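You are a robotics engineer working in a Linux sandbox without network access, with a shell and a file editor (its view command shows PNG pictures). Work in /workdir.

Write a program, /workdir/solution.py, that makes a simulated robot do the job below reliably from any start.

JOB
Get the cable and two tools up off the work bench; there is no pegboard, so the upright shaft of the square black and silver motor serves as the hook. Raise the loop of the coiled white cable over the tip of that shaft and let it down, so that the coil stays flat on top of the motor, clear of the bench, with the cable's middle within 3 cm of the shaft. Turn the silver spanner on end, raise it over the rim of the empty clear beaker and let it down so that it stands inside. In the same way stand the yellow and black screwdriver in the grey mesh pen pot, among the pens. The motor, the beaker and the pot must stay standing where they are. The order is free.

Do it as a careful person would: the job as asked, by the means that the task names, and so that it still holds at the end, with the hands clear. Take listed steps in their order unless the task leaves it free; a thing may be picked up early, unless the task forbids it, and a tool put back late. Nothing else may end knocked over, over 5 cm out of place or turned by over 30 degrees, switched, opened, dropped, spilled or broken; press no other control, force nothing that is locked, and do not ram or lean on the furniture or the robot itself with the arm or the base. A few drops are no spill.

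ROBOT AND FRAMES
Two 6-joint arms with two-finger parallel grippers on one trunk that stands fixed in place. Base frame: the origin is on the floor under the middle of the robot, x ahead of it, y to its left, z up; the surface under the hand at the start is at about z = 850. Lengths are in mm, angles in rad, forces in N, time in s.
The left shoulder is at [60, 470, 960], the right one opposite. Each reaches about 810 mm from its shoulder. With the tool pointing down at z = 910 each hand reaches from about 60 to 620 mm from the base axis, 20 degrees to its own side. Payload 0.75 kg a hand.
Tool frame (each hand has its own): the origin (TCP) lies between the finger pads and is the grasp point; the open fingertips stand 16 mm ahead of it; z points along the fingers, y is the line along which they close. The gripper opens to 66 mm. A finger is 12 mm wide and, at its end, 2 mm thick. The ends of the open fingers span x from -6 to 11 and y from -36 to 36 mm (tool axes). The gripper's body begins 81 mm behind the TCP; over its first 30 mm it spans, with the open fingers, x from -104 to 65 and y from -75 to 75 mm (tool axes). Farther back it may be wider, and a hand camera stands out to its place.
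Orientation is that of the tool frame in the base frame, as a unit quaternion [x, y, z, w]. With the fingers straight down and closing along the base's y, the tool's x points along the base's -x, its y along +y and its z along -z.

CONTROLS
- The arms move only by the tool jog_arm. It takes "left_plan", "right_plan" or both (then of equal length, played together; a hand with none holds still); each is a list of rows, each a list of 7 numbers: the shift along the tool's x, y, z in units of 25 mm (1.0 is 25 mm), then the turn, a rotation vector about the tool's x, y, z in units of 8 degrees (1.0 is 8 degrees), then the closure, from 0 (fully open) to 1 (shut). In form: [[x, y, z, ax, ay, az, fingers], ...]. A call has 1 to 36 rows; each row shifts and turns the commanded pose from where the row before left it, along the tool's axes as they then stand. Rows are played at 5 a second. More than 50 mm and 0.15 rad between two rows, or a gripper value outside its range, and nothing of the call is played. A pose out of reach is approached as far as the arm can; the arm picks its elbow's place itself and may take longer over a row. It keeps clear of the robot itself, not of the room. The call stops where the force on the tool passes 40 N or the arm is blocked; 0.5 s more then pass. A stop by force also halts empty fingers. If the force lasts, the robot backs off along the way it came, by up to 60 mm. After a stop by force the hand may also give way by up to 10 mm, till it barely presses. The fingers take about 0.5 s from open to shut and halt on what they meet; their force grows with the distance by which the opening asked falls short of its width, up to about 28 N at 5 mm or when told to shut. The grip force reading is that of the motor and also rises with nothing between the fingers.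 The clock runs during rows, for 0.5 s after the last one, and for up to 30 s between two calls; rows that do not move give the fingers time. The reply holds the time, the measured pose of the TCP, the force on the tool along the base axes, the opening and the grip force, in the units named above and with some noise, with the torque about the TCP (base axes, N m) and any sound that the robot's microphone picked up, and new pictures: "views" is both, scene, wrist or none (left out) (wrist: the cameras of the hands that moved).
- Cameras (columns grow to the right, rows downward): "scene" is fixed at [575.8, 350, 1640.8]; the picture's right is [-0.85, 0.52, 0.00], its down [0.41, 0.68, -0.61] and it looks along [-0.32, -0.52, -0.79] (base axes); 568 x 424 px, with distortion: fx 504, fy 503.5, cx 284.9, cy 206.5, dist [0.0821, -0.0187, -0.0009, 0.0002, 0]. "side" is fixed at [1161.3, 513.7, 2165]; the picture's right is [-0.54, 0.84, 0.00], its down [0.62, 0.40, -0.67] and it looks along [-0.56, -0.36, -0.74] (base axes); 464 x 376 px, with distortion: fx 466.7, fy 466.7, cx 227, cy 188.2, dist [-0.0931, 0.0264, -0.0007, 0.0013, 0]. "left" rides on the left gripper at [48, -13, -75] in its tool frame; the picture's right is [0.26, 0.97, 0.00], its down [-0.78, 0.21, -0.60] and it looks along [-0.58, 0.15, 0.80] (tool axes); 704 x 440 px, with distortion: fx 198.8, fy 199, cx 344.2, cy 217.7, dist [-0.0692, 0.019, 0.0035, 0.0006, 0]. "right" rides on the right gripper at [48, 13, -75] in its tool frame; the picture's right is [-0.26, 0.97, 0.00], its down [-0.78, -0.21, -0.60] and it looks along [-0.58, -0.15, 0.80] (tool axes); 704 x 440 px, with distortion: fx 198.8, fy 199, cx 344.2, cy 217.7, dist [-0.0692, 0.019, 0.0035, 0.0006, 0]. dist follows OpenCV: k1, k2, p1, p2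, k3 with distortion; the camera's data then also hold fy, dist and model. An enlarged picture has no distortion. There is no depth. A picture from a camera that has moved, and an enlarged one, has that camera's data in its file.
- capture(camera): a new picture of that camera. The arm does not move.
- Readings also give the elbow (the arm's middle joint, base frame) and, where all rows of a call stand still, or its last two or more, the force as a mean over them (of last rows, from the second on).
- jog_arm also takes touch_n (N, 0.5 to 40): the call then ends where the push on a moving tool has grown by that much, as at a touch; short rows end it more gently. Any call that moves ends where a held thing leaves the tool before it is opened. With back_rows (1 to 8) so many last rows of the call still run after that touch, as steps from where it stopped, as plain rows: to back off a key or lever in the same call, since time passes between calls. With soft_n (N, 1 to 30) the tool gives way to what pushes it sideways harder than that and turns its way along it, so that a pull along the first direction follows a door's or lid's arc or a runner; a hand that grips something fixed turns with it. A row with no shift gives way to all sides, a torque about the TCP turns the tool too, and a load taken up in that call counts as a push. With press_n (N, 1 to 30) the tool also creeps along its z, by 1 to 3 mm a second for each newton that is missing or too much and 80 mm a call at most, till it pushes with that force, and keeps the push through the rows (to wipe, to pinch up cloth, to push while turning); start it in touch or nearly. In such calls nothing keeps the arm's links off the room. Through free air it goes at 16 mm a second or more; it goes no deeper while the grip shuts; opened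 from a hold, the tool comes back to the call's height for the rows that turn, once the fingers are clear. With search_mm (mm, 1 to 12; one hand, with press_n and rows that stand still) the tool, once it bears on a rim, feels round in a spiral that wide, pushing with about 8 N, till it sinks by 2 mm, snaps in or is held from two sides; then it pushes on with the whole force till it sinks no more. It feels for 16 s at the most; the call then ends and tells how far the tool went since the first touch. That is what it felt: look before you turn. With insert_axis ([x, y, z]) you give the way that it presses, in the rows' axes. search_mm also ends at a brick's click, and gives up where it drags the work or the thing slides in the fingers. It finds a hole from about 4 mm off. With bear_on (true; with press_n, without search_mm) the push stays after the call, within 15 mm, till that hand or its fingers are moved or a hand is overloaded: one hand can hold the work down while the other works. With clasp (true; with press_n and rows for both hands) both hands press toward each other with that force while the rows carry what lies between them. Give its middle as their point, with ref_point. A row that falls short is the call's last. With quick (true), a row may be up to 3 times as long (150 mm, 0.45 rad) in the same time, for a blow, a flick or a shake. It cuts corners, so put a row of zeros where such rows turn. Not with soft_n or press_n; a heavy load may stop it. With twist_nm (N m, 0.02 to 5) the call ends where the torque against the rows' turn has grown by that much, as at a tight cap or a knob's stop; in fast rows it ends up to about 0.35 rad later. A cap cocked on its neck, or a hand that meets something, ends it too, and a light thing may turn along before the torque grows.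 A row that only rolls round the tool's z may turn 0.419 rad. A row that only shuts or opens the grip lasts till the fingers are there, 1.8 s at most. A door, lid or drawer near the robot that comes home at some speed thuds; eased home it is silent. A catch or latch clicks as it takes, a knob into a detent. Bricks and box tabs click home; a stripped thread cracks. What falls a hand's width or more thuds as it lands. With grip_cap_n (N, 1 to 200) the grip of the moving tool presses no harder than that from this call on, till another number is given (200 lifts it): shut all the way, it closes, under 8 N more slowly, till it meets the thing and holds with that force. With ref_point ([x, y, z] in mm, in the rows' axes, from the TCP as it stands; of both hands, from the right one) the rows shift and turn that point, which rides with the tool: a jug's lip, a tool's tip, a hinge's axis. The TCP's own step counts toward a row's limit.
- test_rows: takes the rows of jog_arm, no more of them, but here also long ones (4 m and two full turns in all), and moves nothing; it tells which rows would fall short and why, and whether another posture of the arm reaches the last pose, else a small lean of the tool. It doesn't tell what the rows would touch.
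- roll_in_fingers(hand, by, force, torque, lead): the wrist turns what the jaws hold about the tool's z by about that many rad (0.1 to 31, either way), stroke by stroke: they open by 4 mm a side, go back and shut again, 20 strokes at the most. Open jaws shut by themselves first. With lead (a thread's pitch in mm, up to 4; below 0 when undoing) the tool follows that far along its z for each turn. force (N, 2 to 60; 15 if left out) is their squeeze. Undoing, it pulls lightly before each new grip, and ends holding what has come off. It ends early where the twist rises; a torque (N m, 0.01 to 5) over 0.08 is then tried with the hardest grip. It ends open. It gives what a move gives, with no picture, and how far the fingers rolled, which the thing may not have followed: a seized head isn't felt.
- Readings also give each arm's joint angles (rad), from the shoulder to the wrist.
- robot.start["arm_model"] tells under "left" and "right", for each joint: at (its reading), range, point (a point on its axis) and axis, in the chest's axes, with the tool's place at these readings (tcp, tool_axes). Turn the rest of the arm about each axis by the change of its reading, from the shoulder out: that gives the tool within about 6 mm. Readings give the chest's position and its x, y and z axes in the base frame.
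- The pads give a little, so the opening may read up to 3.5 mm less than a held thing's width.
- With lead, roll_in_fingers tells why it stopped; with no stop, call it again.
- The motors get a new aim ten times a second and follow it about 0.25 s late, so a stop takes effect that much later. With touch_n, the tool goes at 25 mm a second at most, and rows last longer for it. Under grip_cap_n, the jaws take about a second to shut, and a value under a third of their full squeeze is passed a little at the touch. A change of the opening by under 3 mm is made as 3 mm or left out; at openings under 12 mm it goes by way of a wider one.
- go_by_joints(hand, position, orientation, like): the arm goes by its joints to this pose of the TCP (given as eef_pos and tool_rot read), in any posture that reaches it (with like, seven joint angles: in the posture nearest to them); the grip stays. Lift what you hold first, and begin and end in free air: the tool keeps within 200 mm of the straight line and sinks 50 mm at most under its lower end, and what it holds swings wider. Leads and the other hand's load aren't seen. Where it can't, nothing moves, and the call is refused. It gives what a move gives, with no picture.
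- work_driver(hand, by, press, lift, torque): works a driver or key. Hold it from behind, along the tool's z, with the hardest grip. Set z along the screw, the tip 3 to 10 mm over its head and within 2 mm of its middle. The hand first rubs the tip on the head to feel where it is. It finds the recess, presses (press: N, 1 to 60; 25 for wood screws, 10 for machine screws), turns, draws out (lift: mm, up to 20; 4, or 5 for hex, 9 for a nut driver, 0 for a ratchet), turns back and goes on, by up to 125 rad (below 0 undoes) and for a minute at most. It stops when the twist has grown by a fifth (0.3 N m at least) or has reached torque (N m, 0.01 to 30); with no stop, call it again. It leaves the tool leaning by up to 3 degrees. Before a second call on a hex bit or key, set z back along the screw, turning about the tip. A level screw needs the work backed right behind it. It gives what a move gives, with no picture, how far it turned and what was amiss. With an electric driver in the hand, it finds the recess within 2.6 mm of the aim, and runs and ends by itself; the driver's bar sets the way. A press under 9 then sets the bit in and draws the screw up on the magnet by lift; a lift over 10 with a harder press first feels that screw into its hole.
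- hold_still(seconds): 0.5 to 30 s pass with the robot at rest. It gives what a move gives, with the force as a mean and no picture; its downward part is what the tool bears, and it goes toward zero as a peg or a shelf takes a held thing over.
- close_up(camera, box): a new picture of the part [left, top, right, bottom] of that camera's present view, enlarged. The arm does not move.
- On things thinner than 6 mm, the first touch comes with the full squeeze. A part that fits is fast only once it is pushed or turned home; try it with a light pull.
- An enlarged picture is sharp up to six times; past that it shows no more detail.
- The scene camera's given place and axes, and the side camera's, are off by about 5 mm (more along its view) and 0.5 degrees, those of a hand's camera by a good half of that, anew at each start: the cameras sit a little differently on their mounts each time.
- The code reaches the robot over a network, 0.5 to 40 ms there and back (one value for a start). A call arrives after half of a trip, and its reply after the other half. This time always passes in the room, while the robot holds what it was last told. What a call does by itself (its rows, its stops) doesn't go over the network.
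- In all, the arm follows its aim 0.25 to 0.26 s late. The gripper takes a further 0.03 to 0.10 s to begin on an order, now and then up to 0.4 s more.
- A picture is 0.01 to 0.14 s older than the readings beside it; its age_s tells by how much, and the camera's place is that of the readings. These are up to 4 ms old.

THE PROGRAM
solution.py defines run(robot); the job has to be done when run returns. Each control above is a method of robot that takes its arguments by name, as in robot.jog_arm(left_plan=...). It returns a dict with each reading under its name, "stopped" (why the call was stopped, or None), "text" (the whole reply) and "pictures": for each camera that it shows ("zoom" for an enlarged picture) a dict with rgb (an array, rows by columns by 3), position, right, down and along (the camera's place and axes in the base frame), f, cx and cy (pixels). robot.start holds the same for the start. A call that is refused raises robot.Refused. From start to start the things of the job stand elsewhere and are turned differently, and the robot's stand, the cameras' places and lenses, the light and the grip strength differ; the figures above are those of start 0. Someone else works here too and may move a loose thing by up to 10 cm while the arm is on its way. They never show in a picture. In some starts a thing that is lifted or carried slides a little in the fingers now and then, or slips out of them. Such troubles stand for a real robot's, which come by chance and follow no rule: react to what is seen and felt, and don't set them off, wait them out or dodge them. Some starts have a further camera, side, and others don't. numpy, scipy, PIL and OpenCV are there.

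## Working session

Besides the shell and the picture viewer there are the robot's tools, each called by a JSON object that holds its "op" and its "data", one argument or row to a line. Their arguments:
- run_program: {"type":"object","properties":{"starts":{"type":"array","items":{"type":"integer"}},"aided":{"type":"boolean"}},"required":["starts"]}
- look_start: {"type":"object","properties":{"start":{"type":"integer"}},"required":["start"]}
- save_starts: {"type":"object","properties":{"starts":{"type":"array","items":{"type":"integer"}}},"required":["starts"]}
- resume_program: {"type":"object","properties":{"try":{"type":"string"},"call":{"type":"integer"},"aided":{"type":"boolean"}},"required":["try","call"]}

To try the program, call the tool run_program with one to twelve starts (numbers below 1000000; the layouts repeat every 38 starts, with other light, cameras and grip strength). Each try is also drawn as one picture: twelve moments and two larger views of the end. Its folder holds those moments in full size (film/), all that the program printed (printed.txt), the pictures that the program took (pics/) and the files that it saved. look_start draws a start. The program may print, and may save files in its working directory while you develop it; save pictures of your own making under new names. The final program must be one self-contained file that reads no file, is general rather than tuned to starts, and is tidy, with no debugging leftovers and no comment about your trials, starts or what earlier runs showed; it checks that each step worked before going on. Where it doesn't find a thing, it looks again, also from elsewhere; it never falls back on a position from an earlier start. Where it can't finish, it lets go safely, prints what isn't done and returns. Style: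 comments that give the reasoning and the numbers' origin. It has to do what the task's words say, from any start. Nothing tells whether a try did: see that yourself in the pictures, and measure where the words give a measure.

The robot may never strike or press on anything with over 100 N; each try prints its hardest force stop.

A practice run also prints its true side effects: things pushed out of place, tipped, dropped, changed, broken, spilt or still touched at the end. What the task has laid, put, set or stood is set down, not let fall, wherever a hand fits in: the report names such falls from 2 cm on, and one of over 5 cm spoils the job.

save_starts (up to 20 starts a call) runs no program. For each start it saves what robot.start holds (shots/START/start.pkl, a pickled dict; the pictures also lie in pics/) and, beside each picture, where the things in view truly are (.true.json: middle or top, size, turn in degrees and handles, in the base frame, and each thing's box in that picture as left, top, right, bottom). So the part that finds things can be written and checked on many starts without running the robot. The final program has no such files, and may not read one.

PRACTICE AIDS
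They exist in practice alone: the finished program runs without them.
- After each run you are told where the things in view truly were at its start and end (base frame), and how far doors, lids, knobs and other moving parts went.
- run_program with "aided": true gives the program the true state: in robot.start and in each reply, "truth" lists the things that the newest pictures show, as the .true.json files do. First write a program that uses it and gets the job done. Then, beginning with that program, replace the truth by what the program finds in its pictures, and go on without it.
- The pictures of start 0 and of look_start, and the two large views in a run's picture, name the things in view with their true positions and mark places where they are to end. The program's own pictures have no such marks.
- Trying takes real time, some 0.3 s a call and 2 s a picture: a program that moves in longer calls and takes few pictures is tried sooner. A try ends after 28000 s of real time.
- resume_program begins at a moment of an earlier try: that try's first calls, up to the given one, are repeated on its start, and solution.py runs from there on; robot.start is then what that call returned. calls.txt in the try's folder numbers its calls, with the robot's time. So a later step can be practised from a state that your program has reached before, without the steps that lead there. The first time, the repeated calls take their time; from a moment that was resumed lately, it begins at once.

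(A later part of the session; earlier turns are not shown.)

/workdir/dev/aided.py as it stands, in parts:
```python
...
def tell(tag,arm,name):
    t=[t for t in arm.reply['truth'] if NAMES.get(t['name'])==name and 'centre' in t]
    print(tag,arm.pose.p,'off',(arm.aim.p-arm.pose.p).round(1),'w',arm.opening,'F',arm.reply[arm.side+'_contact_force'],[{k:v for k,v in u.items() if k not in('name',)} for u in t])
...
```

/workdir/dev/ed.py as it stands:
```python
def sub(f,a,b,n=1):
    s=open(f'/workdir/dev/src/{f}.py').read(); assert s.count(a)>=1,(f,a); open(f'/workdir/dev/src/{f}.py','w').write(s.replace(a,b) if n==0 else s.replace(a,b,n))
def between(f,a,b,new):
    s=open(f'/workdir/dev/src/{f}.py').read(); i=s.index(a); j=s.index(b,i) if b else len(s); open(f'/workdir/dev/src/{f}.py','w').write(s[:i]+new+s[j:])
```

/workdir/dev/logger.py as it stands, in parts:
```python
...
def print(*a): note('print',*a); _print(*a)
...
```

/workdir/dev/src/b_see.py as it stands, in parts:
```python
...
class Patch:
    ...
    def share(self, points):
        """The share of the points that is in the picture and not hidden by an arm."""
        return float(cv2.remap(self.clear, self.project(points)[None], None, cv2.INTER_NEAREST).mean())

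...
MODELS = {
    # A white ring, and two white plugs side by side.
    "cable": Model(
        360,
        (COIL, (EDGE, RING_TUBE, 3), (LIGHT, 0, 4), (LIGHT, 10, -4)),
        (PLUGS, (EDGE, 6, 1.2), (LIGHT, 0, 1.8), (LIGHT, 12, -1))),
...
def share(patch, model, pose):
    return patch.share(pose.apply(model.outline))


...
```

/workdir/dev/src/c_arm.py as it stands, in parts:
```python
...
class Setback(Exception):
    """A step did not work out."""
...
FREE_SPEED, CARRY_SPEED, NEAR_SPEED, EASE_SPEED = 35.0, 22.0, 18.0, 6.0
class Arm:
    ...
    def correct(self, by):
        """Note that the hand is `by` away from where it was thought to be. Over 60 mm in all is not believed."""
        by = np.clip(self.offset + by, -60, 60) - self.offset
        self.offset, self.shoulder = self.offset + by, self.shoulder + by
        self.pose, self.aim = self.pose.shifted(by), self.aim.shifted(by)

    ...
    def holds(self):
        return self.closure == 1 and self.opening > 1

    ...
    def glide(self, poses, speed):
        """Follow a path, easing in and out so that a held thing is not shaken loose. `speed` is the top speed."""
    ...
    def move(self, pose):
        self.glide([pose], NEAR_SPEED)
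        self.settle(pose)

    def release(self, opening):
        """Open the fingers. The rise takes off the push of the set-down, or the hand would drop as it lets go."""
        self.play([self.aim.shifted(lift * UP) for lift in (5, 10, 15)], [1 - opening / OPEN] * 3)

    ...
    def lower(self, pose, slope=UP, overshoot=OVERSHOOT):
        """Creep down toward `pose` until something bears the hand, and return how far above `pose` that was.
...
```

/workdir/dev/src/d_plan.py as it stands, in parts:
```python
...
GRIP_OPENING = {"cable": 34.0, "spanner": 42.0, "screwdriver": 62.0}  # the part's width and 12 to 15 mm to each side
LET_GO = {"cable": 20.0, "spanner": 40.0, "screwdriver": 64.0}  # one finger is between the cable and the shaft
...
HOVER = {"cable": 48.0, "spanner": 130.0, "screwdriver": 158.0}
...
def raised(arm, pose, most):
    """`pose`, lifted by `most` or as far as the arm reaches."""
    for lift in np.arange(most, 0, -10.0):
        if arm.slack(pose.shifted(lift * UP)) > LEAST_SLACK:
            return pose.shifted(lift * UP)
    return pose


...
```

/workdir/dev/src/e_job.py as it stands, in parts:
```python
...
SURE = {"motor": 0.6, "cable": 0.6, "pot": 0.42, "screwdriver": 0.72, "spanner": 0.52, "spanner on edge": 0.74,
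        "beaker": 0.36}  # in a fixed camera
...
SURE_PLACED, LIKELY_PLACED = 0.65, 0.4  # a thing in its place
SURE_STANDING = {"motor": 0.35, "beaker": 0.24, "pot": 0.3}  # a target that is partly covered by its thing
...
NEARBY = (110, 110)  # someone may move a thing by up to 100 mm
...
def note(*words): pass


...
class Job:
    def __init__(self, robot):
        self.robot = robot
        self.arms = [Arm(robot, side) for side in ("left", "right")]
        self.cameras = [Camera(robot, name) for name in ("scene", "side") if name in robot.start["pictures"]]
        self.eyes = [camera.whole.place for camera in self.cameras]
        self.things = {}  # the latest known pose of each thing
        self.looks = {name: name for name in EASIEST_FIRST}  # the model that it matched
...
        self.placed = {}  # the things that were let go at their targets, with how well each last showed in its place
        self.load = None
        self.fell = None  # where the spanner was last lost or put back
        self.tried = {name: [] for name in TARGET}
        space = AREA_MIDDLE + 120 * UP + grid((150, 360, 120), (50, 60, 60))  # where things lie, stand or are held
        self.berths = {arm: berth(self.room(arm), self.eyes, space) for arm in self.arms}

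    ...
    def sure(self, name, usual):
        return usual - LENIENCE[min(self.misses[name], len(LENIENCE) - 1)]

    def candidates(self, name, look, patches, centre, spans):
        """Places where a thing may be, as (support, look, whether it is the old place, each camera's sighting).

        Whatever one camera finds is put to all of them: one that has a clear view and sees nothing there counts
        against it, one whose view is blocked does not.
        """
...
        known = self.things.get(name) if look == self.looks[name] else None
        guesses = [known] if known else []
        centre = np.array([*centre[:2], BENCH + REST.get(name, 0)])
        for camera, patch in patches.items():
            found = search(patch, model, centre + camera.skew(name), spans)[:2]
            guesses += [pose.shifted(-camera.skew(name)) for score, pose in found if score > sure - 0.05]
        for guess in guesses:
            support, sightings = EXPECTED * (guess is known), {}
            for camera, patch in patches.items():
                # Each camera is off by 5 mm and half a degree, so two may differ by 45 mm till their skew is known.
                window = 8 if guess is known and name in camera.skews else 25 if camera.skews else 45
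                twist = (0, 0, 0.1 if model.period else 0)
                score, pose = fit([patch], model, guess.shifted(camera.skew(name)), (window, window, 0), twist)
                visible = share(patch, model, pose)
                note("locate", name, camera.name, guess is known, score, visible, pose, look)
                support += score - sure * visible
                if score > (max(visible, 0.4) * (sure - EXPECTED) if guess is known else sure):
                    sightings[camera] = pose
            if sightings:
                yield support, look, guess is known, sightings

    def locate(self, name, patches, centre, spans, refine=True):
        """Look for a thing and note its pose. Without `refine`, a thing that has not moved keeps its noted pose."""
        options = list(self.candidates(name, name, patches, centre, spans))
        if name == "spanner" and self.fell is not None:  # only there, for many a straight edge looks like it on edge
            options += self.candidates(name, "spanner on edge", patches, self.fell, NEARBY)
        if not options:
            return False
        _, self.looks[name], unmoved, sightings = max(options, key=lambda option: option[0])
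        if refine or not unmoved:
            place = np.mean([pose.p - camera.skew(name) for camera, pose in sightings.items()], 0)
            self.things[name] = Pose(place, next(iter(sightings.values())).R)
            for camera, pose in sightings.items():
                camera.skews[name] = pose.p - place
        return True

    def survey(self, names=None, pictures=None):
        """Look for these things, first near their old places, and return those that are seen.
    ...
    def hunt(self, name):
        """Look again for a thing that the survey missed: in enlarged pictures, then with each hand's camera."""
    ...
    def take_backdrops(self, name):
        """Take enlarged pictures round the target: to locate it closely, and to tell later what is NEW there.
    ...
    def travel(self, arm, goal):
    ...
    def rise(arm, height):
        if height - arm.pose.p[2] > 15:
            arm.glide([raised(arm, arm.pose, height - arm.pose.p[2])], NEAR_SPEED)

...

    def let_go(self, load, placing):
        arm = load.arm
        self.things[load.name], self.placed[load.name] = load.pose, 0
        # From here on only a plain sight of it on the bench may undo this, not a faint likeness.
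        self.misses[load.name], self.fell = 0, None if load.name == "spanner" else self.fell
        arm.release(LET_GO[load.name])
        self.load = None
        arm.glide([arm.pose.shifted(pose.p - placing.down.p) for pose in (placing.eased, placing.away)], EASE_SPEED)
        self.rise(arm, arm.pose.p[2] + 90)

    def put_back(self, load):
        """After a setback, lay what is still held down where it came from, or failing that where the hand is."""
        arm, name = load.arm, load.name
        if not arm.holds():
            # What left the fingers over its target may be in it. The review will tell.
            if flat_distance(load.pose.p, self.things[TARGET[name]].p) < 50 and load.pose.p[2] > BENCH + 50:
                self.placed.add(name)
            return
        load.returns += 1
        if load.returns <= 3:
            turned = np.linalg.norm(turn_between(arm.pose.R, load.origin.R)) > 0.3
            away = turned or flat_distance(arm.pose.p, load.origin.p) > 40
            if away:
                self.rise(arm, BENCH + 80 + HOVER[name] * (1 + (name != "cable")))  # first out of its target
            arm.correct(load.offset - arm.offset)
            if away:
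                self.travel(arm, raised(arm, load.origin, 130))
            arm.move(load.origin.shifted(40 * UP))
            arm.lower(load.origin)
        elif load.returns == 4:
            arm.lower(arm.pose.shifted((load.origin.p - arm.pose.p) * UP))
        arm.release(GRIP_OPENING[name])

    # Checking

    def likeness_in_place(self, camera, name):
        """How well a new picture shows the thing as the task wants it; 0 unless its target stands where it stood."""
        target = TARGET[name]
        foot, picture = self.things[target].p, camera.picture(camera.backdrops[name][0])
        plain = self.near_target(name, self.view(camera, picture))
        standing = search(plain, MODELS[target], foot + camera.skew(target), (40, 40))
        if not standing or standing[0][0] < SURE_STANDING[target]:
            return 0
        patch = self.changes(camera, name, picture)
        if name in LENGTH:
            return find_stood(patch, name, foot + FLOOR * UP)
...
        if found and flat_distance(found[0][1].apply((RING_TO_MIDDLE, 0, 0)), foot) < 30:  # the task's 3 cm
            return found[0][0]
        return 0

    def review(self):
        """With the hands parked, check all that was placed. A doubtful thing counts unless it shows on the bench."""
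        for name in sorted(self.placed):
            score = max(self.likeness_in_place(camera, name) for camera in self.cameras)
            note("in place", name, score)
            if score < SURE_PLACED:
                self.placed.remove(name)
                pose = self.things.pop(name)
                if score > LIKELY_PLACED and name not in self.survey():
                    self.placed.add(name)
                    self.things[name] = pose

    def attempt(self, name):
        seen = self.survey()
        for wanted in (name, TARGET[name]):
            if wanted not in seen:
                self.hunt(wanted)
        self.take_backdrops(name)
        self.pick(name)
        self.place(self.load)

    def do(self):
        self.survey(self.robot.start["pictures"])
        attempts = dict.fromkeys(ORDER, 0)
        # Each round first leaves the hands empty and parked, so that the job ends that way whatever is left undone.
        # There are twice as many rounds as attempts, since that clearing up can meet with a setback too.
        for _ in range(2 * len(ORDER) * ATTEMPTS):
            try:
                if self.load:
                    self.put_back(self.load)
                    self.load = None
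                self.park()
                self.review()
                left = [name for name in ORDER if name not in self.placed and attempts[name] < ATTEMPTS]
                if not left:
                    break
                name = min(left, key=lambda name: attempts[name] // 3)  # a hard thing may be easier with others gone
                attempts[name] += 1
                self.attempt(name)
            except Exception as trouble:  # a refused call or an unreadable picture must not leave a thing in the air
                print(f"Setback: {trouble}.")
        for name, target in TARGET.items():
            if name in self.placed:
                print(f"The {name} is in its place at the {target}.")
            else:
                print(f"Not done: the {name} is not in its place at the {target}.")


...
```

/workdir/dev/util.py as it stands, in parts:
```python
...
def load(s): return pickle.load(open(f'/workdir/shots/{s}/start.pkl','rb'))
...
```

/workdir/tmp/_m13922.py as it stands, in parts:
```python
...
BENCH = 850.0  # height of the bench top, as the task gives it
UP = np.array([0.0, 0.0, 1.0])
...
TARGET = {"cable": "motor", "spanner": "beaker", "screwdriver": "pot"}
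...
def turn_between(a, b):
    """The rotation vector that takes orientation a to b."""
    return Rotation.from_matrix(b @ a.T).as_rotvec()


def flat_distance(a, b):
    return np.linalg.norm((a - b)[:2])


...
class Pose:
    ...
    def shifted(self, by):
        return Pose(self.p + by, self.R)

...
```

```bash
cd /workdir/dev; python - <<'E'
from ed import *
sub('e_job','''        self.placed = {}  # the things that were let go at their targets, with how well each last showed in its place
        self.load = None
        self.fell = None  # where the spanner was last lost or put back
''','''        self.placed = {}  # the things that left the fingers at their targets, and whether each is believed to be there
        self.left_at = {}  # where a thing was lost from the fingers or put back
        self.load = None
''')
sub('e_job','''        if name == "spanner" and self.fell is not None:  # only there, for many a straight edge looks like it on edge
            options += self.candidates(name, "spanner on edge", patches, self.fell, NEARBY)
''','''        if name == "spanner" and name in self.left_at:  # only there, for many a straight edge looks like it on edge
            options += self.candidates(name, "spanner on edge", patches, self.left_at[name], NEARBY)
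''')
sub('e_job','''        known = self.things.get(name) if look == self.looks[name] else None
''','''        known = self.things.get(name) if look == self.looks[name] and name not in self.placed else None
''')
between('e_job','''    def let_go(self''','''    # Checking''','''    def let_go(self, load, placing):
        arm, name = load.arm, load.name
        arm.release(LET_GO[name])
        self.load, self.things[name], self.placed[name] = None, load.pose, True
        # From here on only a plain sight of it lying on the bench may undo this, not a faint likeness.
        self.misses[name] = 0
        self.left_at.pop(name, None)
        arm.glide([arm.pose.shifted(pose.p - placing.down.p) for pose in (placing.eased, placing.away)], EASE_SPEED)
        self.rise(arm, arm.pose.p[2] + 90)

    def put_back(self, load):
        """After a setback, lay what is still held down where it came from, or failing that where the hand is."""
        arm, name = load.arm, load.name
        self.left_at[name] = load.pose.p
        if not arm.holds():
            # What left the fingers over its target may be in it. The review will tell.
            if flat_distance(load.pose.p, self.things[TARGET[name]].p) < 50 and load.pose.p[2] > BENCH + 50:
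                self.placed[name] = True
            return
        load.returns += 1
        if load.returns <= 3:
            turned = np.linalg.norm(turn_between(arm.pose.R, load.origin.R)) > 0.3
            away = turned or flat_distance(arm.pose.p, load.origin.p) > 40
            if away:
                self.rise(arm, BENCH + 80 + HOVER[name] * (1 + (name != "cable")))  # first out of its target
            arm.correct(load.offset - arm.offset)
            if away:
                self.travel(arm, raised(arm, load.origin, 130))
            arm.move(load.origin.shifted(40 * UP))
            arm.lower(load.origin)
        elif load.returns == 4:
            arm.lower(arm.pose.shifted((load.origin.p - arm.pose.p) * UP))
        self.left_at[name] = load.pose.p
        arm.release(GRIP_OPENING[name])

''')
between('e_job','''    def review(self''','''        self.take_backdrops(name)''','''    def review(self):
        """With the hands parked, check all that was placed. A doubtful thing is done afresh if it shows on the bench."""
        for name, believed in list(self.placed.items()):
            score = max(self.likeness_in_place(camera, name) for camera in self.cameras)
            note("in place", name, score)
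            self.placed[name] = score > LIKELY_PLACED
            newly_missing = believed and not self.placed[name]
            if score < SURE_PLACED and (self.survey([name]) or (newly_missing and self.hunt(name))):
                del self.placed[name]

    def attempt(self, name):
        seen = self.survey()
        for wanted in (name, TARGET[name]):
            if wanted not in seen and not self.hunt(wanted):
                self.misses[wanted] += 1
                raise Setback(f"the {wanted} is nowhere to be seen")
''')
sub('e_job','''self.survey(self.robot.start["pictures"])''','''self.survey(pictures=self.robot.start["pictures"])''')
sub('e_job','''            if name in self.placed:
                print(f"The {name} is in its place at the {target}.")
            else:
                print(f"Not done: the {name} is not in its place at the {target}.")''','''            if self.placed.get(name):
                print(f"The {name} is in its place at the {target}.")
            else:
                print(f"Not done: the {name} is not seen in its place at the {target}.")''')
sub('e_job','''        if not standing or standing[0][0] < SURE_STANDING[target]:
            return 0
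''','''        note("standing", target, standing[:1], standing and share(plain, MODELS[target], standing[0][1]))
        if not standing:
            return 0
        score, pose = standing[0]
        if score < self.sure(target, SURE_STANDING[target]) * max(share(plain, MODELS[target], pose), 0.4):
            return 0
''')
E
awk 'length>120' src/*.py | grep -v "note("; sed -n 180,192p src/e_job.py
```

```text
        """With the hands parked, check all that was placed. A doubtful thing is done afresh if it shows on the bench."""
            self.travel(arm, lookout(arm, pointing(bearing(spot - arm.shoulder), 0.5), spot))
            seen = self.survey([name])  # the parked arm may have hidden it
            found = [] if seen else search(self.wrist_patch(arm, spot, 400), MODELS[name], spot, spans)
            self.park()
            if found and found[0][0] > self.sure(name, SURE[name]):
                self.looks[name], self.things[name] = name, found[0][1]
                return True
            if seen:
                return True
        return False

    def surroundings(self, name):
        """The middle and outline of the space in which a thing gets placed, wide enough for its target being moved."""
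```

```bash
cd /workdir/dev; wc -l src/*.py; cat mk.sh; sed -n 1,330p src/e_job.py
```

```text
  234 src/a_geom.py
  446 src/b_see.py
  140 src/c_arm.py
  338 src/d_plan.py
  546 src/e_job.py
 1704 total
#!/bin/bash
# usage: mk.sh [log|scene|final]
cd /workdir/dev
python - "$1" <<'PY'
import sys,re
s='\n\n'.join(open(f'src/{f}.py').read() for f in 'a_geom b_see c_arm d_plan e_job'.split())
if sys.argv[1]=='final': s=re.sub(r'^ *(def )?note\(.*\n','',s,flags=re.M)
else:
    s=s.replace('print(f"Setback: {trouble}.")','print(f"Setback: {trouble}." if isinstance(trouble,Setback) else _tb.format_exc())')
    s+=open('logger.py').read()
    if sys.argv[1]=='scene': s=s.replace('\n_SCENE_ONLY=False','\n_SCENE_ONLY=True')
open('../solution.py','w').write(s)
PY
python -m py_compile ../solution.py && wc -l ../solution.py
# ----------------------------------------------------------------------------------------------------------------------
# The job
# ----------------------------------------------------------------------------------------------------------------------

# Scores from which a match is believed. Each lies between what the thing itself scores in such a picture and what the
# clutter does; faint things (glass, mesh) score lower than bold ones.
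SURE = {"motor": 0.6, "cable": 0.6, "pot": 0.42, "screwdriver": 0.72, "spanner": 0.52, "spanner on edge": 0.74,
        "beaker": 0.36}  # in a fixed camera
EXPECTED = 0.12  # so much less will do at the very place where the thing was seen last
LENIENCE = (0, 0.05, 0.1, 0.15)  # and so much less after each look in vain, since the light may be making it faint
SURE_NEAR = {"cable": 0.62, "spanner": 0.42, "spanner on edge": 0.5, "screwdriver": 0.62}  # in a hand's camera
SURE_HAND = 0.3  # the hand's silhouette
SURE_HELD = {"cable": 0.46, "spanner": 0.5, "screwdriver": 0.5}  # a thing in the hand
SURE_PLACED, LIKELY_PLACED = 0.65, 0.4  # a thing in its place
SURE_STANDING = {"motor": 0.35, "beaker": 0.24, "pot": 0.3}  # a target that is partly covered by its thing

# The openings that mean a good grip: the coil's wall, the spanner's shank (across its faces or its edges, but not at a
# flared end) and the handle, each with an allowance for the pads' give.
HELD_WIDTH = {"cable": (6, 16), "spanner": (2, 15.2), "screwdriver": (22, 38)}

AREA_MIDDLE, AREA_SPANS = np.array([420.0, 0.0, BENCH]), (216, 576)  # the part of the bench that the hands reach
NEARBY = (110, 110)  # someone may move a thing by up to 100 mm
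EASIEST_FIRST = ("motor", "cable", "pot", "screwdriver", "spanner", "beaker")  # bold things give the cameras' skew
ORDER = ("cable", "spanner", "screwdriver")  # what ends tallest comes last, so that it is in nothing's way
ATTEMPTS = 9  # for each thing, three at a time
def note(*words): pass


def discs(centre, *sizes):
    """Points on level circles about `centre`, each given as (radius, height)."""
    return np.array([centre + radius * level(a) + height * UP
                     for radius, height in sizes for a in np.arange(12) * np.pi / 6])


class Camera:
    """A fixed camera. Its mounting error makes it see a thing a little off the agreed place: that is its skew there."""

    def __init__(self, robot, name):
        self.robot, self.name = robot, name
        self.whole = View(robot.start["pictures"][name])
        self.skews = {}
        self.backdrops = {}  # for each thing, the box round its target and how that looked before the thing came

    def skew(self, name=None):
        return self.skews.get(name, np.median(list(self.skews.values()) or [np.zeros(3)], 0))

    def frame(self, points):
        """The box of the picture that holds these points, or None if next to nothing of it is in view."""
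        pixels = self.whole.project(points + self.skew())
        pixels = np.clip(pixels[pixels[:, 0] > OFF_PICTURE], 0, self.whole.size).astype(int)
        if len(pixels) > 1 and np.ptp(pixels, axis=0).min() > 20:
            return [*pixels.min(0).tolist(), *pixels.max(0).tolist()]
        return None

    def picture(self, box=None):
        if box:
            return self.robot.close_up(camera=self.name, box=box)["pictures"]["zoom"]
        return self.robot.capture(camera=self.name)["pictures"][self.name]


@dataclass
class Load:
    """A thing that fingers have been closed on."""
    name: str
    arm: Arm
    origin: Pose  # where the hand was at the grip
    offset: np.ndarray  # the arm's correction there
    grip: Pose  # how the thing sat in the hand at the grip
    held: Pose  # how it sat at the latest sight
    ray: np.ndarray = None  # the line along which that sight leaves its place open, scaled to a rise of 1
    returns: int = 0  # how often putting it back has been begun

    @property
    def pose(self):
        return self.arm.pose @ self.held


class Job:
    def __init__(self, robot):
        self.robot = robot
        self.arms = [Arm(robot, side) for side in ("left", "right")]
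        self.cameras = [Camera(robot, name) for name in ("scene", "side") if name in robot.start["pictures"]]
        self.eyes = [camera.whole.place for camera in self.cameras]
        self.things = {}  # the latest known pose of each thing
        self.looks = {name: name for name in EASIEST_FIRST}  # the model that it matched
        self.misses = dict.fromkeys(EASIEST_FIRST, 0)  # how often it has been looked for in vain
        self.placed = {}  # the things that left the fingers at their targets, and whether each is believed to be there
        self.left_at = {}  # where a thing was lost from the fingers or put back
        self.load = None
        self.tried = {name: [] for name in TARGET}
        space = AREA_MIDDLE + 120 * UP + grid((150, 360, 120), (50, 60, 60))  # where things lie, stand or are held
        self.berths = {arm: berth(self.room(arm), self.eyes, space) for arm in self.arms}

    # Finding the things

    def view(self, camera, picture, target=None, shown=None, erased=()):
        """A fixed camera's picture with the arms masked, but for the one that is to be `shown`."""
        hidden = [solid + camera.skew(target) for arm in self.arms if arm is not shown for solid in arm.solids()]
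        return View(picture, hidden, erased)

    def wrist_patch(self, arm, centre, radius):
        """A new picture from a hand's camera, with the fingers masked."""
        picture = self.robot.capture(camera=arm.side)["pictures"][arm.side]
        view = View({**picture, "position": picture["position"] + arm.offset}, arm.solids()[:4])
        return Patch(view, centre, radius)

    def sure(self, name, usual):
        return usual - LENIENCE[min(self.misses[name], len(LENIENCE) - 1)]

    def candidates(self, name, look, patches, centre, spans):
        """Places where a thing may be, as (support, look, whether it is the old place, each camera's sighting).

        Whatever one camera finds is put to all of them: one that has a clear view and sees nothing there counts
        against it, one whose view is blocked does not.
        """
        model, sure = MODELS[look], self.sure(name, SURE[look])
        known = self.things.get(name) if look == self.looks[name] and name not in self.placed else None
        guesses = [known] if known else []
        centre = np.array([*centre[:2], BENCH + REST.get(name, 0)])
        for camera, patch in patches.items():
            found = search(patch, model, centre + camera.skew(name), spans)[:2]
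            guesses += [pose.shifted(-camera.skew(name)) for score, pose in found if score > sure - 0.05]
        for guess in guesses:
            support, sightings = EXPECTED * (guess is known), {}
            for camera, patch in patches.items():
                # Each camera is off by 5 mm and half a degree, so two may differ by 45 mm till their skew is known.
                window = 8 if guess is known and name in camera.skews else 25 if camera.skews else 45
                twist = (0, 0, 0.1 if model.period else 0)
                score, pose = fit([patch], model, guess.shifted(camera.skew(name)), (window, window, 0), twist)
                visible = share(patch, model, pose)
                note("locate", name, camera.name, guess is known, score, visible, pose, look)
                support += score - sure * visible
                if score > (max(visible, 0.4) * (sure - EXPECTED) if guess is known else sure):
                    sightings[camera] = pose
            if sightings:
                yield support, look, guess is known, sightings

    def locate(self, name, patches, centre, spans, refine=True):
        """Look for a thing and note its pose. Without `refine`, a thing that has not moved keeps its noted pose."""
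        options = list(self.candidates(name, name, patches, centre, spans))
        if name == "spanner" and name in self.left_at:  # only there, for many a straight edge looks like it on edge
            options += self.candidates(name, "spanner on edge", patches, self.left_at[name], NEARBY)
        if not options:
            return False
        _, self.looks[name], unmoved, sightings = max(options, key=lambda option: option[0])
        if refine or not unmoved:
            place = np.mean([pose.p - camera.skew(name) for camera, pose in sightings.items()], 0)
            self.things[name] = Pose(place, next(iter(sightings.values())).R)
            for camera, pose in sightings.items():
                camera.skews[name] = pose.p - place
        return True

    def survey(self, names=None, pictures=None):
        """Look for these things, first near their old places, and return those that are seen.

        Unless they are named, it is all that are not done with.
        """
        patches = {}
        for camera in self.cameras:
            view = self.view(camera, pictures[camera.name] if pictures else camera.picture())
            patches[camera] = Patch(view, AREA_MIDDLE + 40 * UP, 700)
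        finished = [*self.placed, *(TARGET[name] for name in self.placed)]
        return [name for name in names or [name for name in EASIEST_FIRST if name not in finished]
                if (name in self.things and self.locate(name, patches, self.things[name].p, NEARBY))
                or self.locate(name, patches, AREA_MIDDLE, AREA_SPANS)]

    def hunt(self, name):
        """Look again for a thing that the survey missed: in enlarged pictures, then with each hand's camera."""
        spans = (216, 216)  # a third of the area, and some overlap
        for y in (0, -350, 350):
            spot = AREA_MIDDLE + (0, y, 0)
            patches = {}
            for camera in self.cameras:
                picture = camera.picture(camera.frame(discs(spot, (300, 0))))
                patches[camera] = Patch(self.view(camera, picture), spot, 400)
            if self.locate(name, patches, spot, spans):
                return True
        for arm, y in itertools.product(self.arms, (60, 330)):
            spot = np.array([400, np.sign(arm.shoulder[1]) * y, BENCH + REST.get(name, 0)])
            self.travel(arm, lookout(arm, pointing(bearing(spot - arm.shoulder), 0.5), spot))
            seen = self.survey([name])  # the parked arm may have hidden it
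            found = [] if seen else search(self.wrist_patch(arm, spot, 400), MODELS[name], spot, spans)
            self.park()
            if found and found[0][0] > self.sure(name, SURE[name]):
                self.looks[name], self.things[name] = name, found[0][1]
                return True
            if seen:
                return True
        return False

    def surroundings(self, name):
        """The middle and outline of the space in which a thing gets placed, wide enough for its target being moved."""
        top = HOVER[name] + LENGTH.get(name, MOTOR_H) + 25
        centre = self.things[TARGET[name]].p
        return centre + top / 3 * UP, discs(centre, (150, 0), (160, 95), (110, top))

    def near_target(self, name, view, earlier=None):
        return Patch(view, self.surroundings(name)[0], 280, earlier)

    def take_backdrops(self, name):
        """Take enlarged pictures round the target: to locate it closely, and to tell later what is NEW there.

        The thing itself is erased from them, or the place that it leaves would look like it.
        """
        target, patches = TARGET[name], {}
        for camera in self.cameras:
            balls = load_balls(name, self.things[name].shifted(camera.skew(name)))
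            ghost = [discs(ball[:3], (ball[3] + 12, 0), (ball[3], ball[3])) for ball in balls]
            box = camera.frame(self.surroundings(name)[1])
            picture = camera.picture(box)
            camera.backdrops[name] = box, self.view(camera, picture, erased=ghost)
            patches[camera] = self.near_target(name, self.view(camera, picture))
        if not self.locate(target, patches, self.things[target].p, NEARBY):
            self.misses[target] += 1
            raise Setback(f"a closer look does not show the {target}")

    def changes(self, camera, name, picture, shown=None):
        """A picture set against its backdrop, with the camera shifted so that it sees the target at the noted place."""
        target = TARGET[name]
        patch = self.near_target(name, self.view(camera, picture, target, shown), camera.backdrops[name][1])
        patch.place = patch.place - camera.skew(target)
        return patch

    # Getting about

    def room(self, arm, *without):
        stood = [TARGET[name] for name in self.placed if name in LENGTH]
        return Room(self.things, stood, self.arms, arm, without)

    def travel(self, arm, goal):
        opening = max(arm.opening, OPEN * (1 - arm.closure))
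        if self.load and self.load.arm is arm:
            name, held = self.load.name, self.load.held
            droops = (0, 0.45, 0.9) if name in LENGTH else (0,)  # a tool may pivot in the fingers on the way
            swayed = np.concatenate([load_balls(name, pivoted(name, held, droop)) for droop in droops])
            arm.glide(self.room(arm, name).way(goal, opening, load_balls(name, held), swayed), CARRY_SPEED)
        else:
            arm.glide(self.room(arm).way(goal, opening), FREE_SPEED)
        arm.settle(goal)

    @staticmethod
    def rise(arm, height):
        if height - arm.pose.p[2] > 15:
            arm.glide([raised(arm, arm.pose, height - arm.pose.p[2])], NEAR_SPEED)

    def park(self):
        """Take both hands out of the way. A correction holds only for the posture it was made in, so it is dropped."""
        for arm, parked in self.berths.items():
            if np.linalg.norm(arm.pose.p - arm.offset - parked.p) > 40:
                self.rise(arm, ABOVE_ALL)
                self.travel(arm, parked.shifted(arm.offset))
            arm.correct(-arm.offset)

    # Picking up

    def aim_by_wrist(self, arm, name):
        """Correct the arm by where its camera sees the thing. False if the thing is gone or shows better elsewhere."""
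        look, guess = self.looks[name], self.things[name]
        patch = self.wrist_patch(arm, guess.p, 220)
        score, seen = fit([patch], MODELS[look], guess, (24, 24, 0), (0, 0, 0.3))
        elsewhere, _ = fit([patch], MODELS[look], guess, (100, 100, 0), (0, 0, 0.3), 4.0)
        note("hover", name, score, share(patch, MODELS[look], seen), guess, seen, patch, arm.pose, elsewhere)
        # This close, the fingers hide and shade part of the thing, so less is asked of the match.
        if elsewhere > score + 0.08 or score < 0.75 * SURE_NEAR[look] * max(share(patch, MODELS[look], seen), 0.4):
            return False
        arm.correct(guess.p - seen.p)
        self.things[name] = Pose(guess.p, seen.R)
        return True

    def approach(self, name):
        """Bring a hand to 50 mm above its grip on the thing, and return the arm and the grip."""
        def choose(arms, habit):
            return best_grasp([self.room(arm, name) for arm in arms], self.eyes, name, self.things[name],
                              self.things[TARGET[name]], self.tried[name], habit)

        arm, grip = choose(self.arms, 0.0)
        arm.closure = 1 - GRIP_OPENING[name] / OPEN
        self.travel(arm, lookout(arm, (self.things[name] @ grip).R, self.things[name].p))

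        # Things may have been moved meanwhile. If the fixed cameras still see this one, any difference in the hand's
        # picture is the arm's error; if not, that picture is searched more widely and taken at its word.
        confirmed = name in self.survey()
        guess, look = self.things[name], self.looks[name]
        patch = self.wrist_patch(arm, guess.p, 280)
        found = search(patch, MODELS[look], guess.p, (45, 45) if confirmed else (130, 130))
        note("lookout", name, confirmed, guess, found[:3], patch, arm.pose)
        if not found or found[0][0] < SURE_NEAR[look]:
            raise Setback(f"the hand's camera does not find the {name}")
        seen = found[0][1]
        self.things[name] = Pose(guess.p if confirmed else seen.p, seen.R)
        arm, grip = choose([arm], 1.0)
        arm.correct(self.things[name].p - seen.p)
        hover = (self.things[name] @ grip).shifted(50 * UP)
        self.travel(arm, raised(arm, hover, 70))
        arm.move(hover)
        if not self.aim_by_wrist(arm, name):
            raise Setback(f"the {name} is no longer under the hand")
        return arm, grip

    def straddle(self, arm, name, grip):
        """Set the open fingertips on the bench to either side of the thing, within 8 mm of the grip."""
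        # The bench is met within about 7 mm of where it is expected. Twice that too high, the fingers are on a thing;
        # lower than that, they are past the bench's edge and go back to the bench's height.
        for _ in range(3):
            tool = self.things[name] @ grip
            arm.move(tool.shifted(20 * UP))
            short = arm.lower(tool, overshoot=9)
            note("down", name, short, tool, arm.pose)
            if short > 14:
                raise Setback(f"the fingers met something above the {name}")
            if short > -9:
                arm.correct(-short * UP)
            else:
                self.rise(arm, tool.p[2] + 30)
                arm.move(tool.shifted(3 * UP))
            if not self.aim_by_wrist(arm, name):
                break
            if flat_distance((self.things[name] @ grip).p, arm.pose.p) < 8:
                return
            self.rise(arm, tool.p[2] + 20)
        raise Setback(f"the {name} is not between the fingers")

    def pick(self, name):
        arm, grip = self.approach(name)
        self.tried[name].append((arm.side, grip))
        self.straddle(arm, name, grip)
        held = in_hand(name, grip)
        self.load = load = Load(name, arm, arm.pose, arm.offset, held, held)
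        arm.shut()
        note("shut", name, arm.opening, arm.pose)
```

```bash
cd /workdir/dev; sed -n 330,546p src/e_job.py; cat logger.py; cat ed.py
```

```text
        note("shut", name, arm.opening, arm.pose)
        if not HELD_WIDTH[name][0] < arm.opening < HELD_WIDTH[name][1]:
            arm.release(GRIP_OPENING[name])
            raise Setback(f"the fingers did not close well on the {name}")
        if name == "spanner" and arm.opening < 8:  # so thin a grip is on its faces: it stands on edge in the fingers
            load.grip = load.held = held @ Pose(8 * UP, turn((np.pi / 2, 0, 0)))

    # Putting in place

    def sight_hand(self, load, pictures):
        """Correct the arm by its hand's silhouette, which leaves only the slip to be found from the slender tool."""
        arm = load.arm
        fingers = arm.pose.apply(arm.shape(arm.opening)[0])
        patches = [self.changes(camera, load.name, picture, arm) for camera, picture in pictures.items()]
        patches = [patch for patch in patches if patch.share(fingers) > 0.5]
        if not patches:
            return False
        score, astray = find_hand(patches, arm.pose.p, arm.solids(), 16 * (len(patches) > 1))
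        note("hand", load.name, score, astray, len(patches), patches, False, arm.pose)
        if score < SURE_HAND:
            return False
        arm.correct(astray)
        return True

    def sight(self, load, resting):
        """Find the held thing and its target in the same pictures, so that the cameras' errors cancel.

        False if either is not seen. `resting` tells that the thing has been let down, so that its height is known; its
        target may then be too much covered to be found, and is taken to be where it was seen from above.
        """
        name, arm, target, model = load.name, load.arm, TARGET[load.name], RAISED[load.name]
        pictures = {camera: camera.picture(camera.backdrops[name][0]) for camera in self.cameras}
        trusted = {camera: picture for camera, picture in pictures.items() if target in camera.skews}
        if name in LENGTH and not resting and not self.sight_hand(load, trusted):
            return False
        plain = {camera: self.near_target(name, self.view(camera, picture)) for camera, picture in pictures.items()}
        if not self.locate(target, plain, self.things[target].p, NEARBY, refine=False) and not resting:
            return False
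        patches = [self.changes(camera, name, picture) for camera, picture in trusted.items()]
        patches = [patch for patch in patches if share(patch, model, load.pose) > 0.4]
        if not patches:
            return False
        if name in LENGTH:
            score, seen = find_held(patches, name, arm.pose, load.held if resting else load.grip, resting)
        else:
            height = 20 * (len(patches) > 1 and not resting)
            score, seen = fit(patches, model, load.pose, (32, 32, height), (0.18, 0.18, 0.3), 4.0)
        visible = sum(share(patch, model, seen) for patch in patches)
        note("sight", name, score, visible, len(patches), load.pose, seen, self.things[target], patches, resting, arm.pose)
        if score < SURE_HELD[name] * max(visible, 0.4):
            return False
        if name == "cable":
            arm.correct(((seen @ load.held.inverse()).p - arm.pose.p) * (1, 1, 0))
        elif resting and seen.R[:, 0] @ load.pose.R[:, 0] > np.cos(0.2):
            return True  # half hidden, a tool shows only a gross slip better than the sight from above did
        load.held = arm.pose.inverse() @ seen
        ray = UP if len(patches) > 1 else patches[0].place - seen.p
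        load.ray = ray / ray[2]
        return True

    def well_placed(self, load, placing):
        """Whether a thing that rests in the fingers will be right once they open."""
        target = self.things[TARGET[load.name]].p
        if load.name == "cable":
            # The shaft is inside the coil's 24 mm, and the middle within the task's 30 mm, with 6 and 11 mm for error.
            middle = load.pose.apply((RING_TO_MIDDLE, 0, 0))
            return flat_distance(load.pose.p, target) < 18 and flat_distance(middle, target) < 19
        # The tip has passed inside the rim, and the screwdriver's is well over toward the wall that it leans away from.
        tip, top = load.pose.apply(tool_ends(load.name, load.held))
        entered = flat_distance(tip + (RIM_H - FLOOR) * placing.slope, target) < 28
        behind = (target - tip) @ unit((top - tip) * (1, 1, 0))
        return entered and (load.name == "spanner" or behind > 14)

    def place(self, load):
        """Carry the thing over its target, sight and correct till it needs no more, let it down, check, and let go."""
        name, arm = load.name, load.arm
        shun, aimed = [], False
        self.rise(arm, arm.pose.p[2] + 130)
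        arm.correct(-arm.offset)
        for _ in range(10):
            if not arm.holds():
                raise Setback(f"the {name} slipped out of the fingers")
            # A sight holds for the posture that it was made in, so after one the wrist should stay as it is.
            placing = best_placing(self.room(arm, name), self.eyes, name, load.held, self.things[TARGET[name]],
                                   arm.pose, habit=3.0 if aimed else 0.15, shun=shun)
            if placing is None:
                raise Setback(f"the hand cannot bring the {name} to its place as it holds it")
            near = (flat_distance(arm.pose.p, placing.above.p) < 15
                    and np.linalg.norm(turn_between(arm.pose.R, placing.above.R)) < 0.14)
            self.travel(arm, placing.above)
            if not (aimed and near):
                aimed = self.sight(load, False)
                if not aimed:
                    shun.append(placing.above.R)  # show it to the cameras from another side
                continue
            short = arm.lower(placing.down, placing.slope)
            note("lowered", name, short, placing.down, arm.pose)
            # The touch gives the true height, and so the place along the line of sight. Stopping much too high, the
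            # coil has met the shaft (24 mm), or a tool the rim or a pen.
            if short < (16 if name == "cable" else 30):
                arm.correct(-short * load.ray)
                self.sight(load, True)
                if arm.holds() and short > -OVERSHOOT and self.well_placed(load, placing):
                    self.let_go(load, placing)
                    return
            elif name in LENGTH and abs(RIM_H - FLOOR - short) < 25:
                arm.correct((RIM_H - FLOOR - short) * load.ray)
            arm.glide([arm.pose.shifted(max(placing.above.p[2] - arm.pose.p[2], 20) * placing.slope)], NEAR_SPEED)
            aimed = False
        raise Setback(f"the {name} could not be brought into place")

    def let_go(self, load, placing):
        arm, name = load.arm, load.name
        arm.release(LET_GO[name])
        self.load, self.things[name], self.placed[name] = None, load.pose, True
        # From here on only a plain sight of it lying on the bench may undo this, not a faint likeness.
        self.misses[name] = 0
        self.left_at.pop(name, None)
        arm.glide([arm.pose.shifted(pose.p - placing.down.p) for pose in (placing.eased, placing.away)], EASE_SPEED)
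        self.rise(arm, arm.pose.p[2] + 90)

    def put_back(self, load):
        """After a setback, lay what is still held down where it came from, or failing that where the hand is."""
        arm, name = load.arm, load.name
        self.left_at[name] = load.pose.p
        if not arm.holds():
            # What left the fingers over its target may be in it. The review will tell.
            if flat_distance(load.pose.p, self.things[TARGET[name]].p) < 50 and load.pose.p[2] > BENCH + 50:
                self.placed[name] = True
            return
        load.returns += 1
        if load.returns <= 3:
            turned = np.linalg.norm(turn_between(arm.pose.R, load.origin.R)) > 0.3
            away = turned or flat_distance(arm.pose.p, load.origin.p) > 40
            if away:
                self.rise(arm, BENCH + 80 + HOVER[name] * (1 + (name != "cable")))  # first out of its target
            arm.correct(load.offset - arm.offset)
            if away:
                self.travel(arm, raised(arm, load.origin, 130))
            arm.move(load.origin.shifted(40 * UP))
            arm.lower(load.origin)
        elif load.returns == 4:
            arm.lower(arm.pose.shifted((load.origin.p - arm.pose.p) * UP))
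        self.left_at[name] = load.pose.p
        arm.release(GRIP_OPENING[name])

    # Checking

    def likeness_in_place(self, camera, name):
        """How well a new picture shows the thing as the task wants it; 0 unless its target stands where it stood."""
        target = TARGET[name]
        foot, picture = self.things[target].p, camera.picture(camera.backdrops[name][0])
        plain = self.near_target(name, self.view(camera, picture))
        standing = search(plain, MODELS[target], foot + camera.skew(target), (40, 40))
        note("standing", target, standing[:1], standing and share(plain, MODELS[target], standing[0][1]))
        if not standing:
            return 0
        score, pose = standing[0]
        if score < self.sure(target, SURE_STANDING[target]) * max(share(plain, MODELS[target], pose), 0.4):
            return 0
        patch = self.changes(camera, name, picture)
        if name in LENGTH:
            return find_stood(patch, name, foot + FLOOR * UP)
        found = search(patch, MODELS[name], foot + (MOTOR_H + REST[name]) * UP, (24, 24))
        if found and flat_distance(found[0][1].apply((RING_TO_MIDDLE, 0, 0)), foot) < 30:  # the task's 3 cm
            return found[0][0]
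        return 0

    def review(self):
        """With the hands parked, check all that was placed. A doubtful thing is done afresh if it shows on the bench."""
        for name, believed in list(self.placed.items()):
            score = max(self.likeness_in_place(camera, name) for camera in self.cameras)
            note("in place", name, score)
            self.placed[name] = score > LIKELY_PLACED
            newly_missing = believed and not self.placed[name]
            if score < SURE_PLACED and (self.survey([name]) or (newly_missing and self.hunt(name))):
                del self.placed[name]

    def attempt(self, name):
        seen = self.survey()
        for wanted in (name, TARGET[name]):
            if wanted not in seen and not self.hunt(wanted):
                self.misses[wanted] += 1
                raise Setback(f"the {wanted} is nowhere to be seen")
        self.take_backdrops(name)
        self.pick(name)
        self.place(self.load)

    def do(self):
        self.survey(pictures=self.robot.start["pictures"])
        attempts = dict.fromkeys(ORDER, 0)
        # Each round first leaves the hands empty and parked, so that the job ends that way whatever is left undone.
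        # There are twice as many rounds as attempts, since that clearing up can meet with a setback too.
        for _ in range(2 * len(ORDER) * ATTEMPTS):
            try:
                if self.load:
                    self.put_back(self.load)
                    self.load = None
                self.park()
                self.review()
                left = [name for name in ORDER if name not in self.placed and attempts[name] < ATTEMPTS]
                if not left:
                    break
                name = min(left, key=lambda name: attempts[name] // 3)  # a hard thing may be easier with others gone
                attempts[name] += 1
                self.attempt(name)
            except Exception as trouble:  # a refused call or an unreadable picture must not leave a thing in the air
                print(f"Setback: {trouble}.")
        for name, target in TARGET.items():
            if self.placed.get(name):
                print(f"The {name} is in its place at the {target}.")
            else:
                print(f"Not done: the {name} is not seen in its place at the {target}.")


def run(robot):
    Job(robot).do()


import pickle as _pickle, time as _time, traceback as _tb
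_SCENE_ONLY=False
_LOG=[]
_Patch=Patch
class Patch(_Patch):
    def __init__(s,view,centre,radius,earlier=None):
        _Patch.__init__(s,view,centre,radius,earlier); s.src=(view,centre.copy(),radius,earlier)
def _view(v):
    if v is None: return None
    if not hasattr(v,'packed'): v.packed=dict(vars(v),rgb=cv2.imencode('.png',v.rgb)[1],clear=cv2.imencode('.png',v.clear)[1])
    return v.packed
def _plain(w):
    if isinstance(w,Patch): return dict(view=_view(w.src[0]),centre=w.src[1],radius=w.src[2],earlier=_view(w.src[3]),place=w.place.copy())
    if isinstance(w,Pose): return dict(p=w.p.copy(),R=w.R.copy())
    if isinstance(w,(list,tuple)): return [_plain(x) for x in w]
    return w
def note(*words): _LOG.append(dict(name='note',words=_plain(words)))
class _Logged:
    def __init__(s,robot):
        s.r=robot; s.n=0; s.start=dict(robot.start); s.Refused=robot.Refused
        s.keep('start',{},robot.start)
        if _SCENE_ONLY: s.start['pictures']={k:v for k,v in s.start['pictures'].items() if k!='side'}
        s.start.pop('truth',None)
    def keep(s,name,kw,R):
        d={k:v for k,v in R.items() if k not in('pictures',)}
        d['pictures']={c:{k:(v if k!='rgb' else cv2.imencode('.png',v)[1]) for k,v in p.items()} for c,p in R['pictures'].items()}
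        _LOG.append(dict(n=s.n,name=name,kw=kw,R=d,wall=_time.time()))
    def __getattr__(s,name):
        def f(**kw):
            R=getattr(s.r,name)(**kw); s.n+=1; s.keep(name,kw,R); return R
        return f
_print=print
def print(*a): note('print',*a); _print(*a)
def run(robot):
    try: Job(_Logged(robot)).do()
    except Exception: print(_tb.format_exc())
    finally: _pickle.dump(_LOG,open('log.pkl','wb'))
def sub(f,a,b,n=1):
    s=open(f'/workdir/dev/src/{f}.py').read(); assert s.count(a)>=1,(f,a); open(f'/workdir/dev/src/{f}.py','w').write(s.replace(a,b) if n==0 else s.replace(a,b,n))
def between(f,a,b,new):
    s=open(f'/workdir/dev/src/{f}.py').read(); i=s.index(a); j=s.index(b,i) if b else len(s); open(f'/workdir/dev/src/{f}.py','w').write(s[:i]+new+s[j:])
```

```bash
cd /workdir/dev; python - <<'E'
from ed import *
sub('e_job','''"""With the hands parked, check all that was placed. A doubtful thing is done afresh if it shows on the bench."""''','''"""With the hands parked, check all that was placed. What is in doubt and shows on the bench is done anew."""''')
sub('e_job','''            if found and found[0][0] > self.sure(name, SURE[name]):
                self.looks[name], self.things[name] = name, found[0][1]
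                return True
            if seen:
                return True
''','''            if found and found[0][0] > self.sure(name, SURE[name]):
                self.looks[name], self.things[name], seen = name, found[0][1], [name]
            if seen:
                return True
''')
E
awk 'length>120' src/*.py | grep -v "note("; ./mk.sh scene
```

```text
1750 ../solution.py
```

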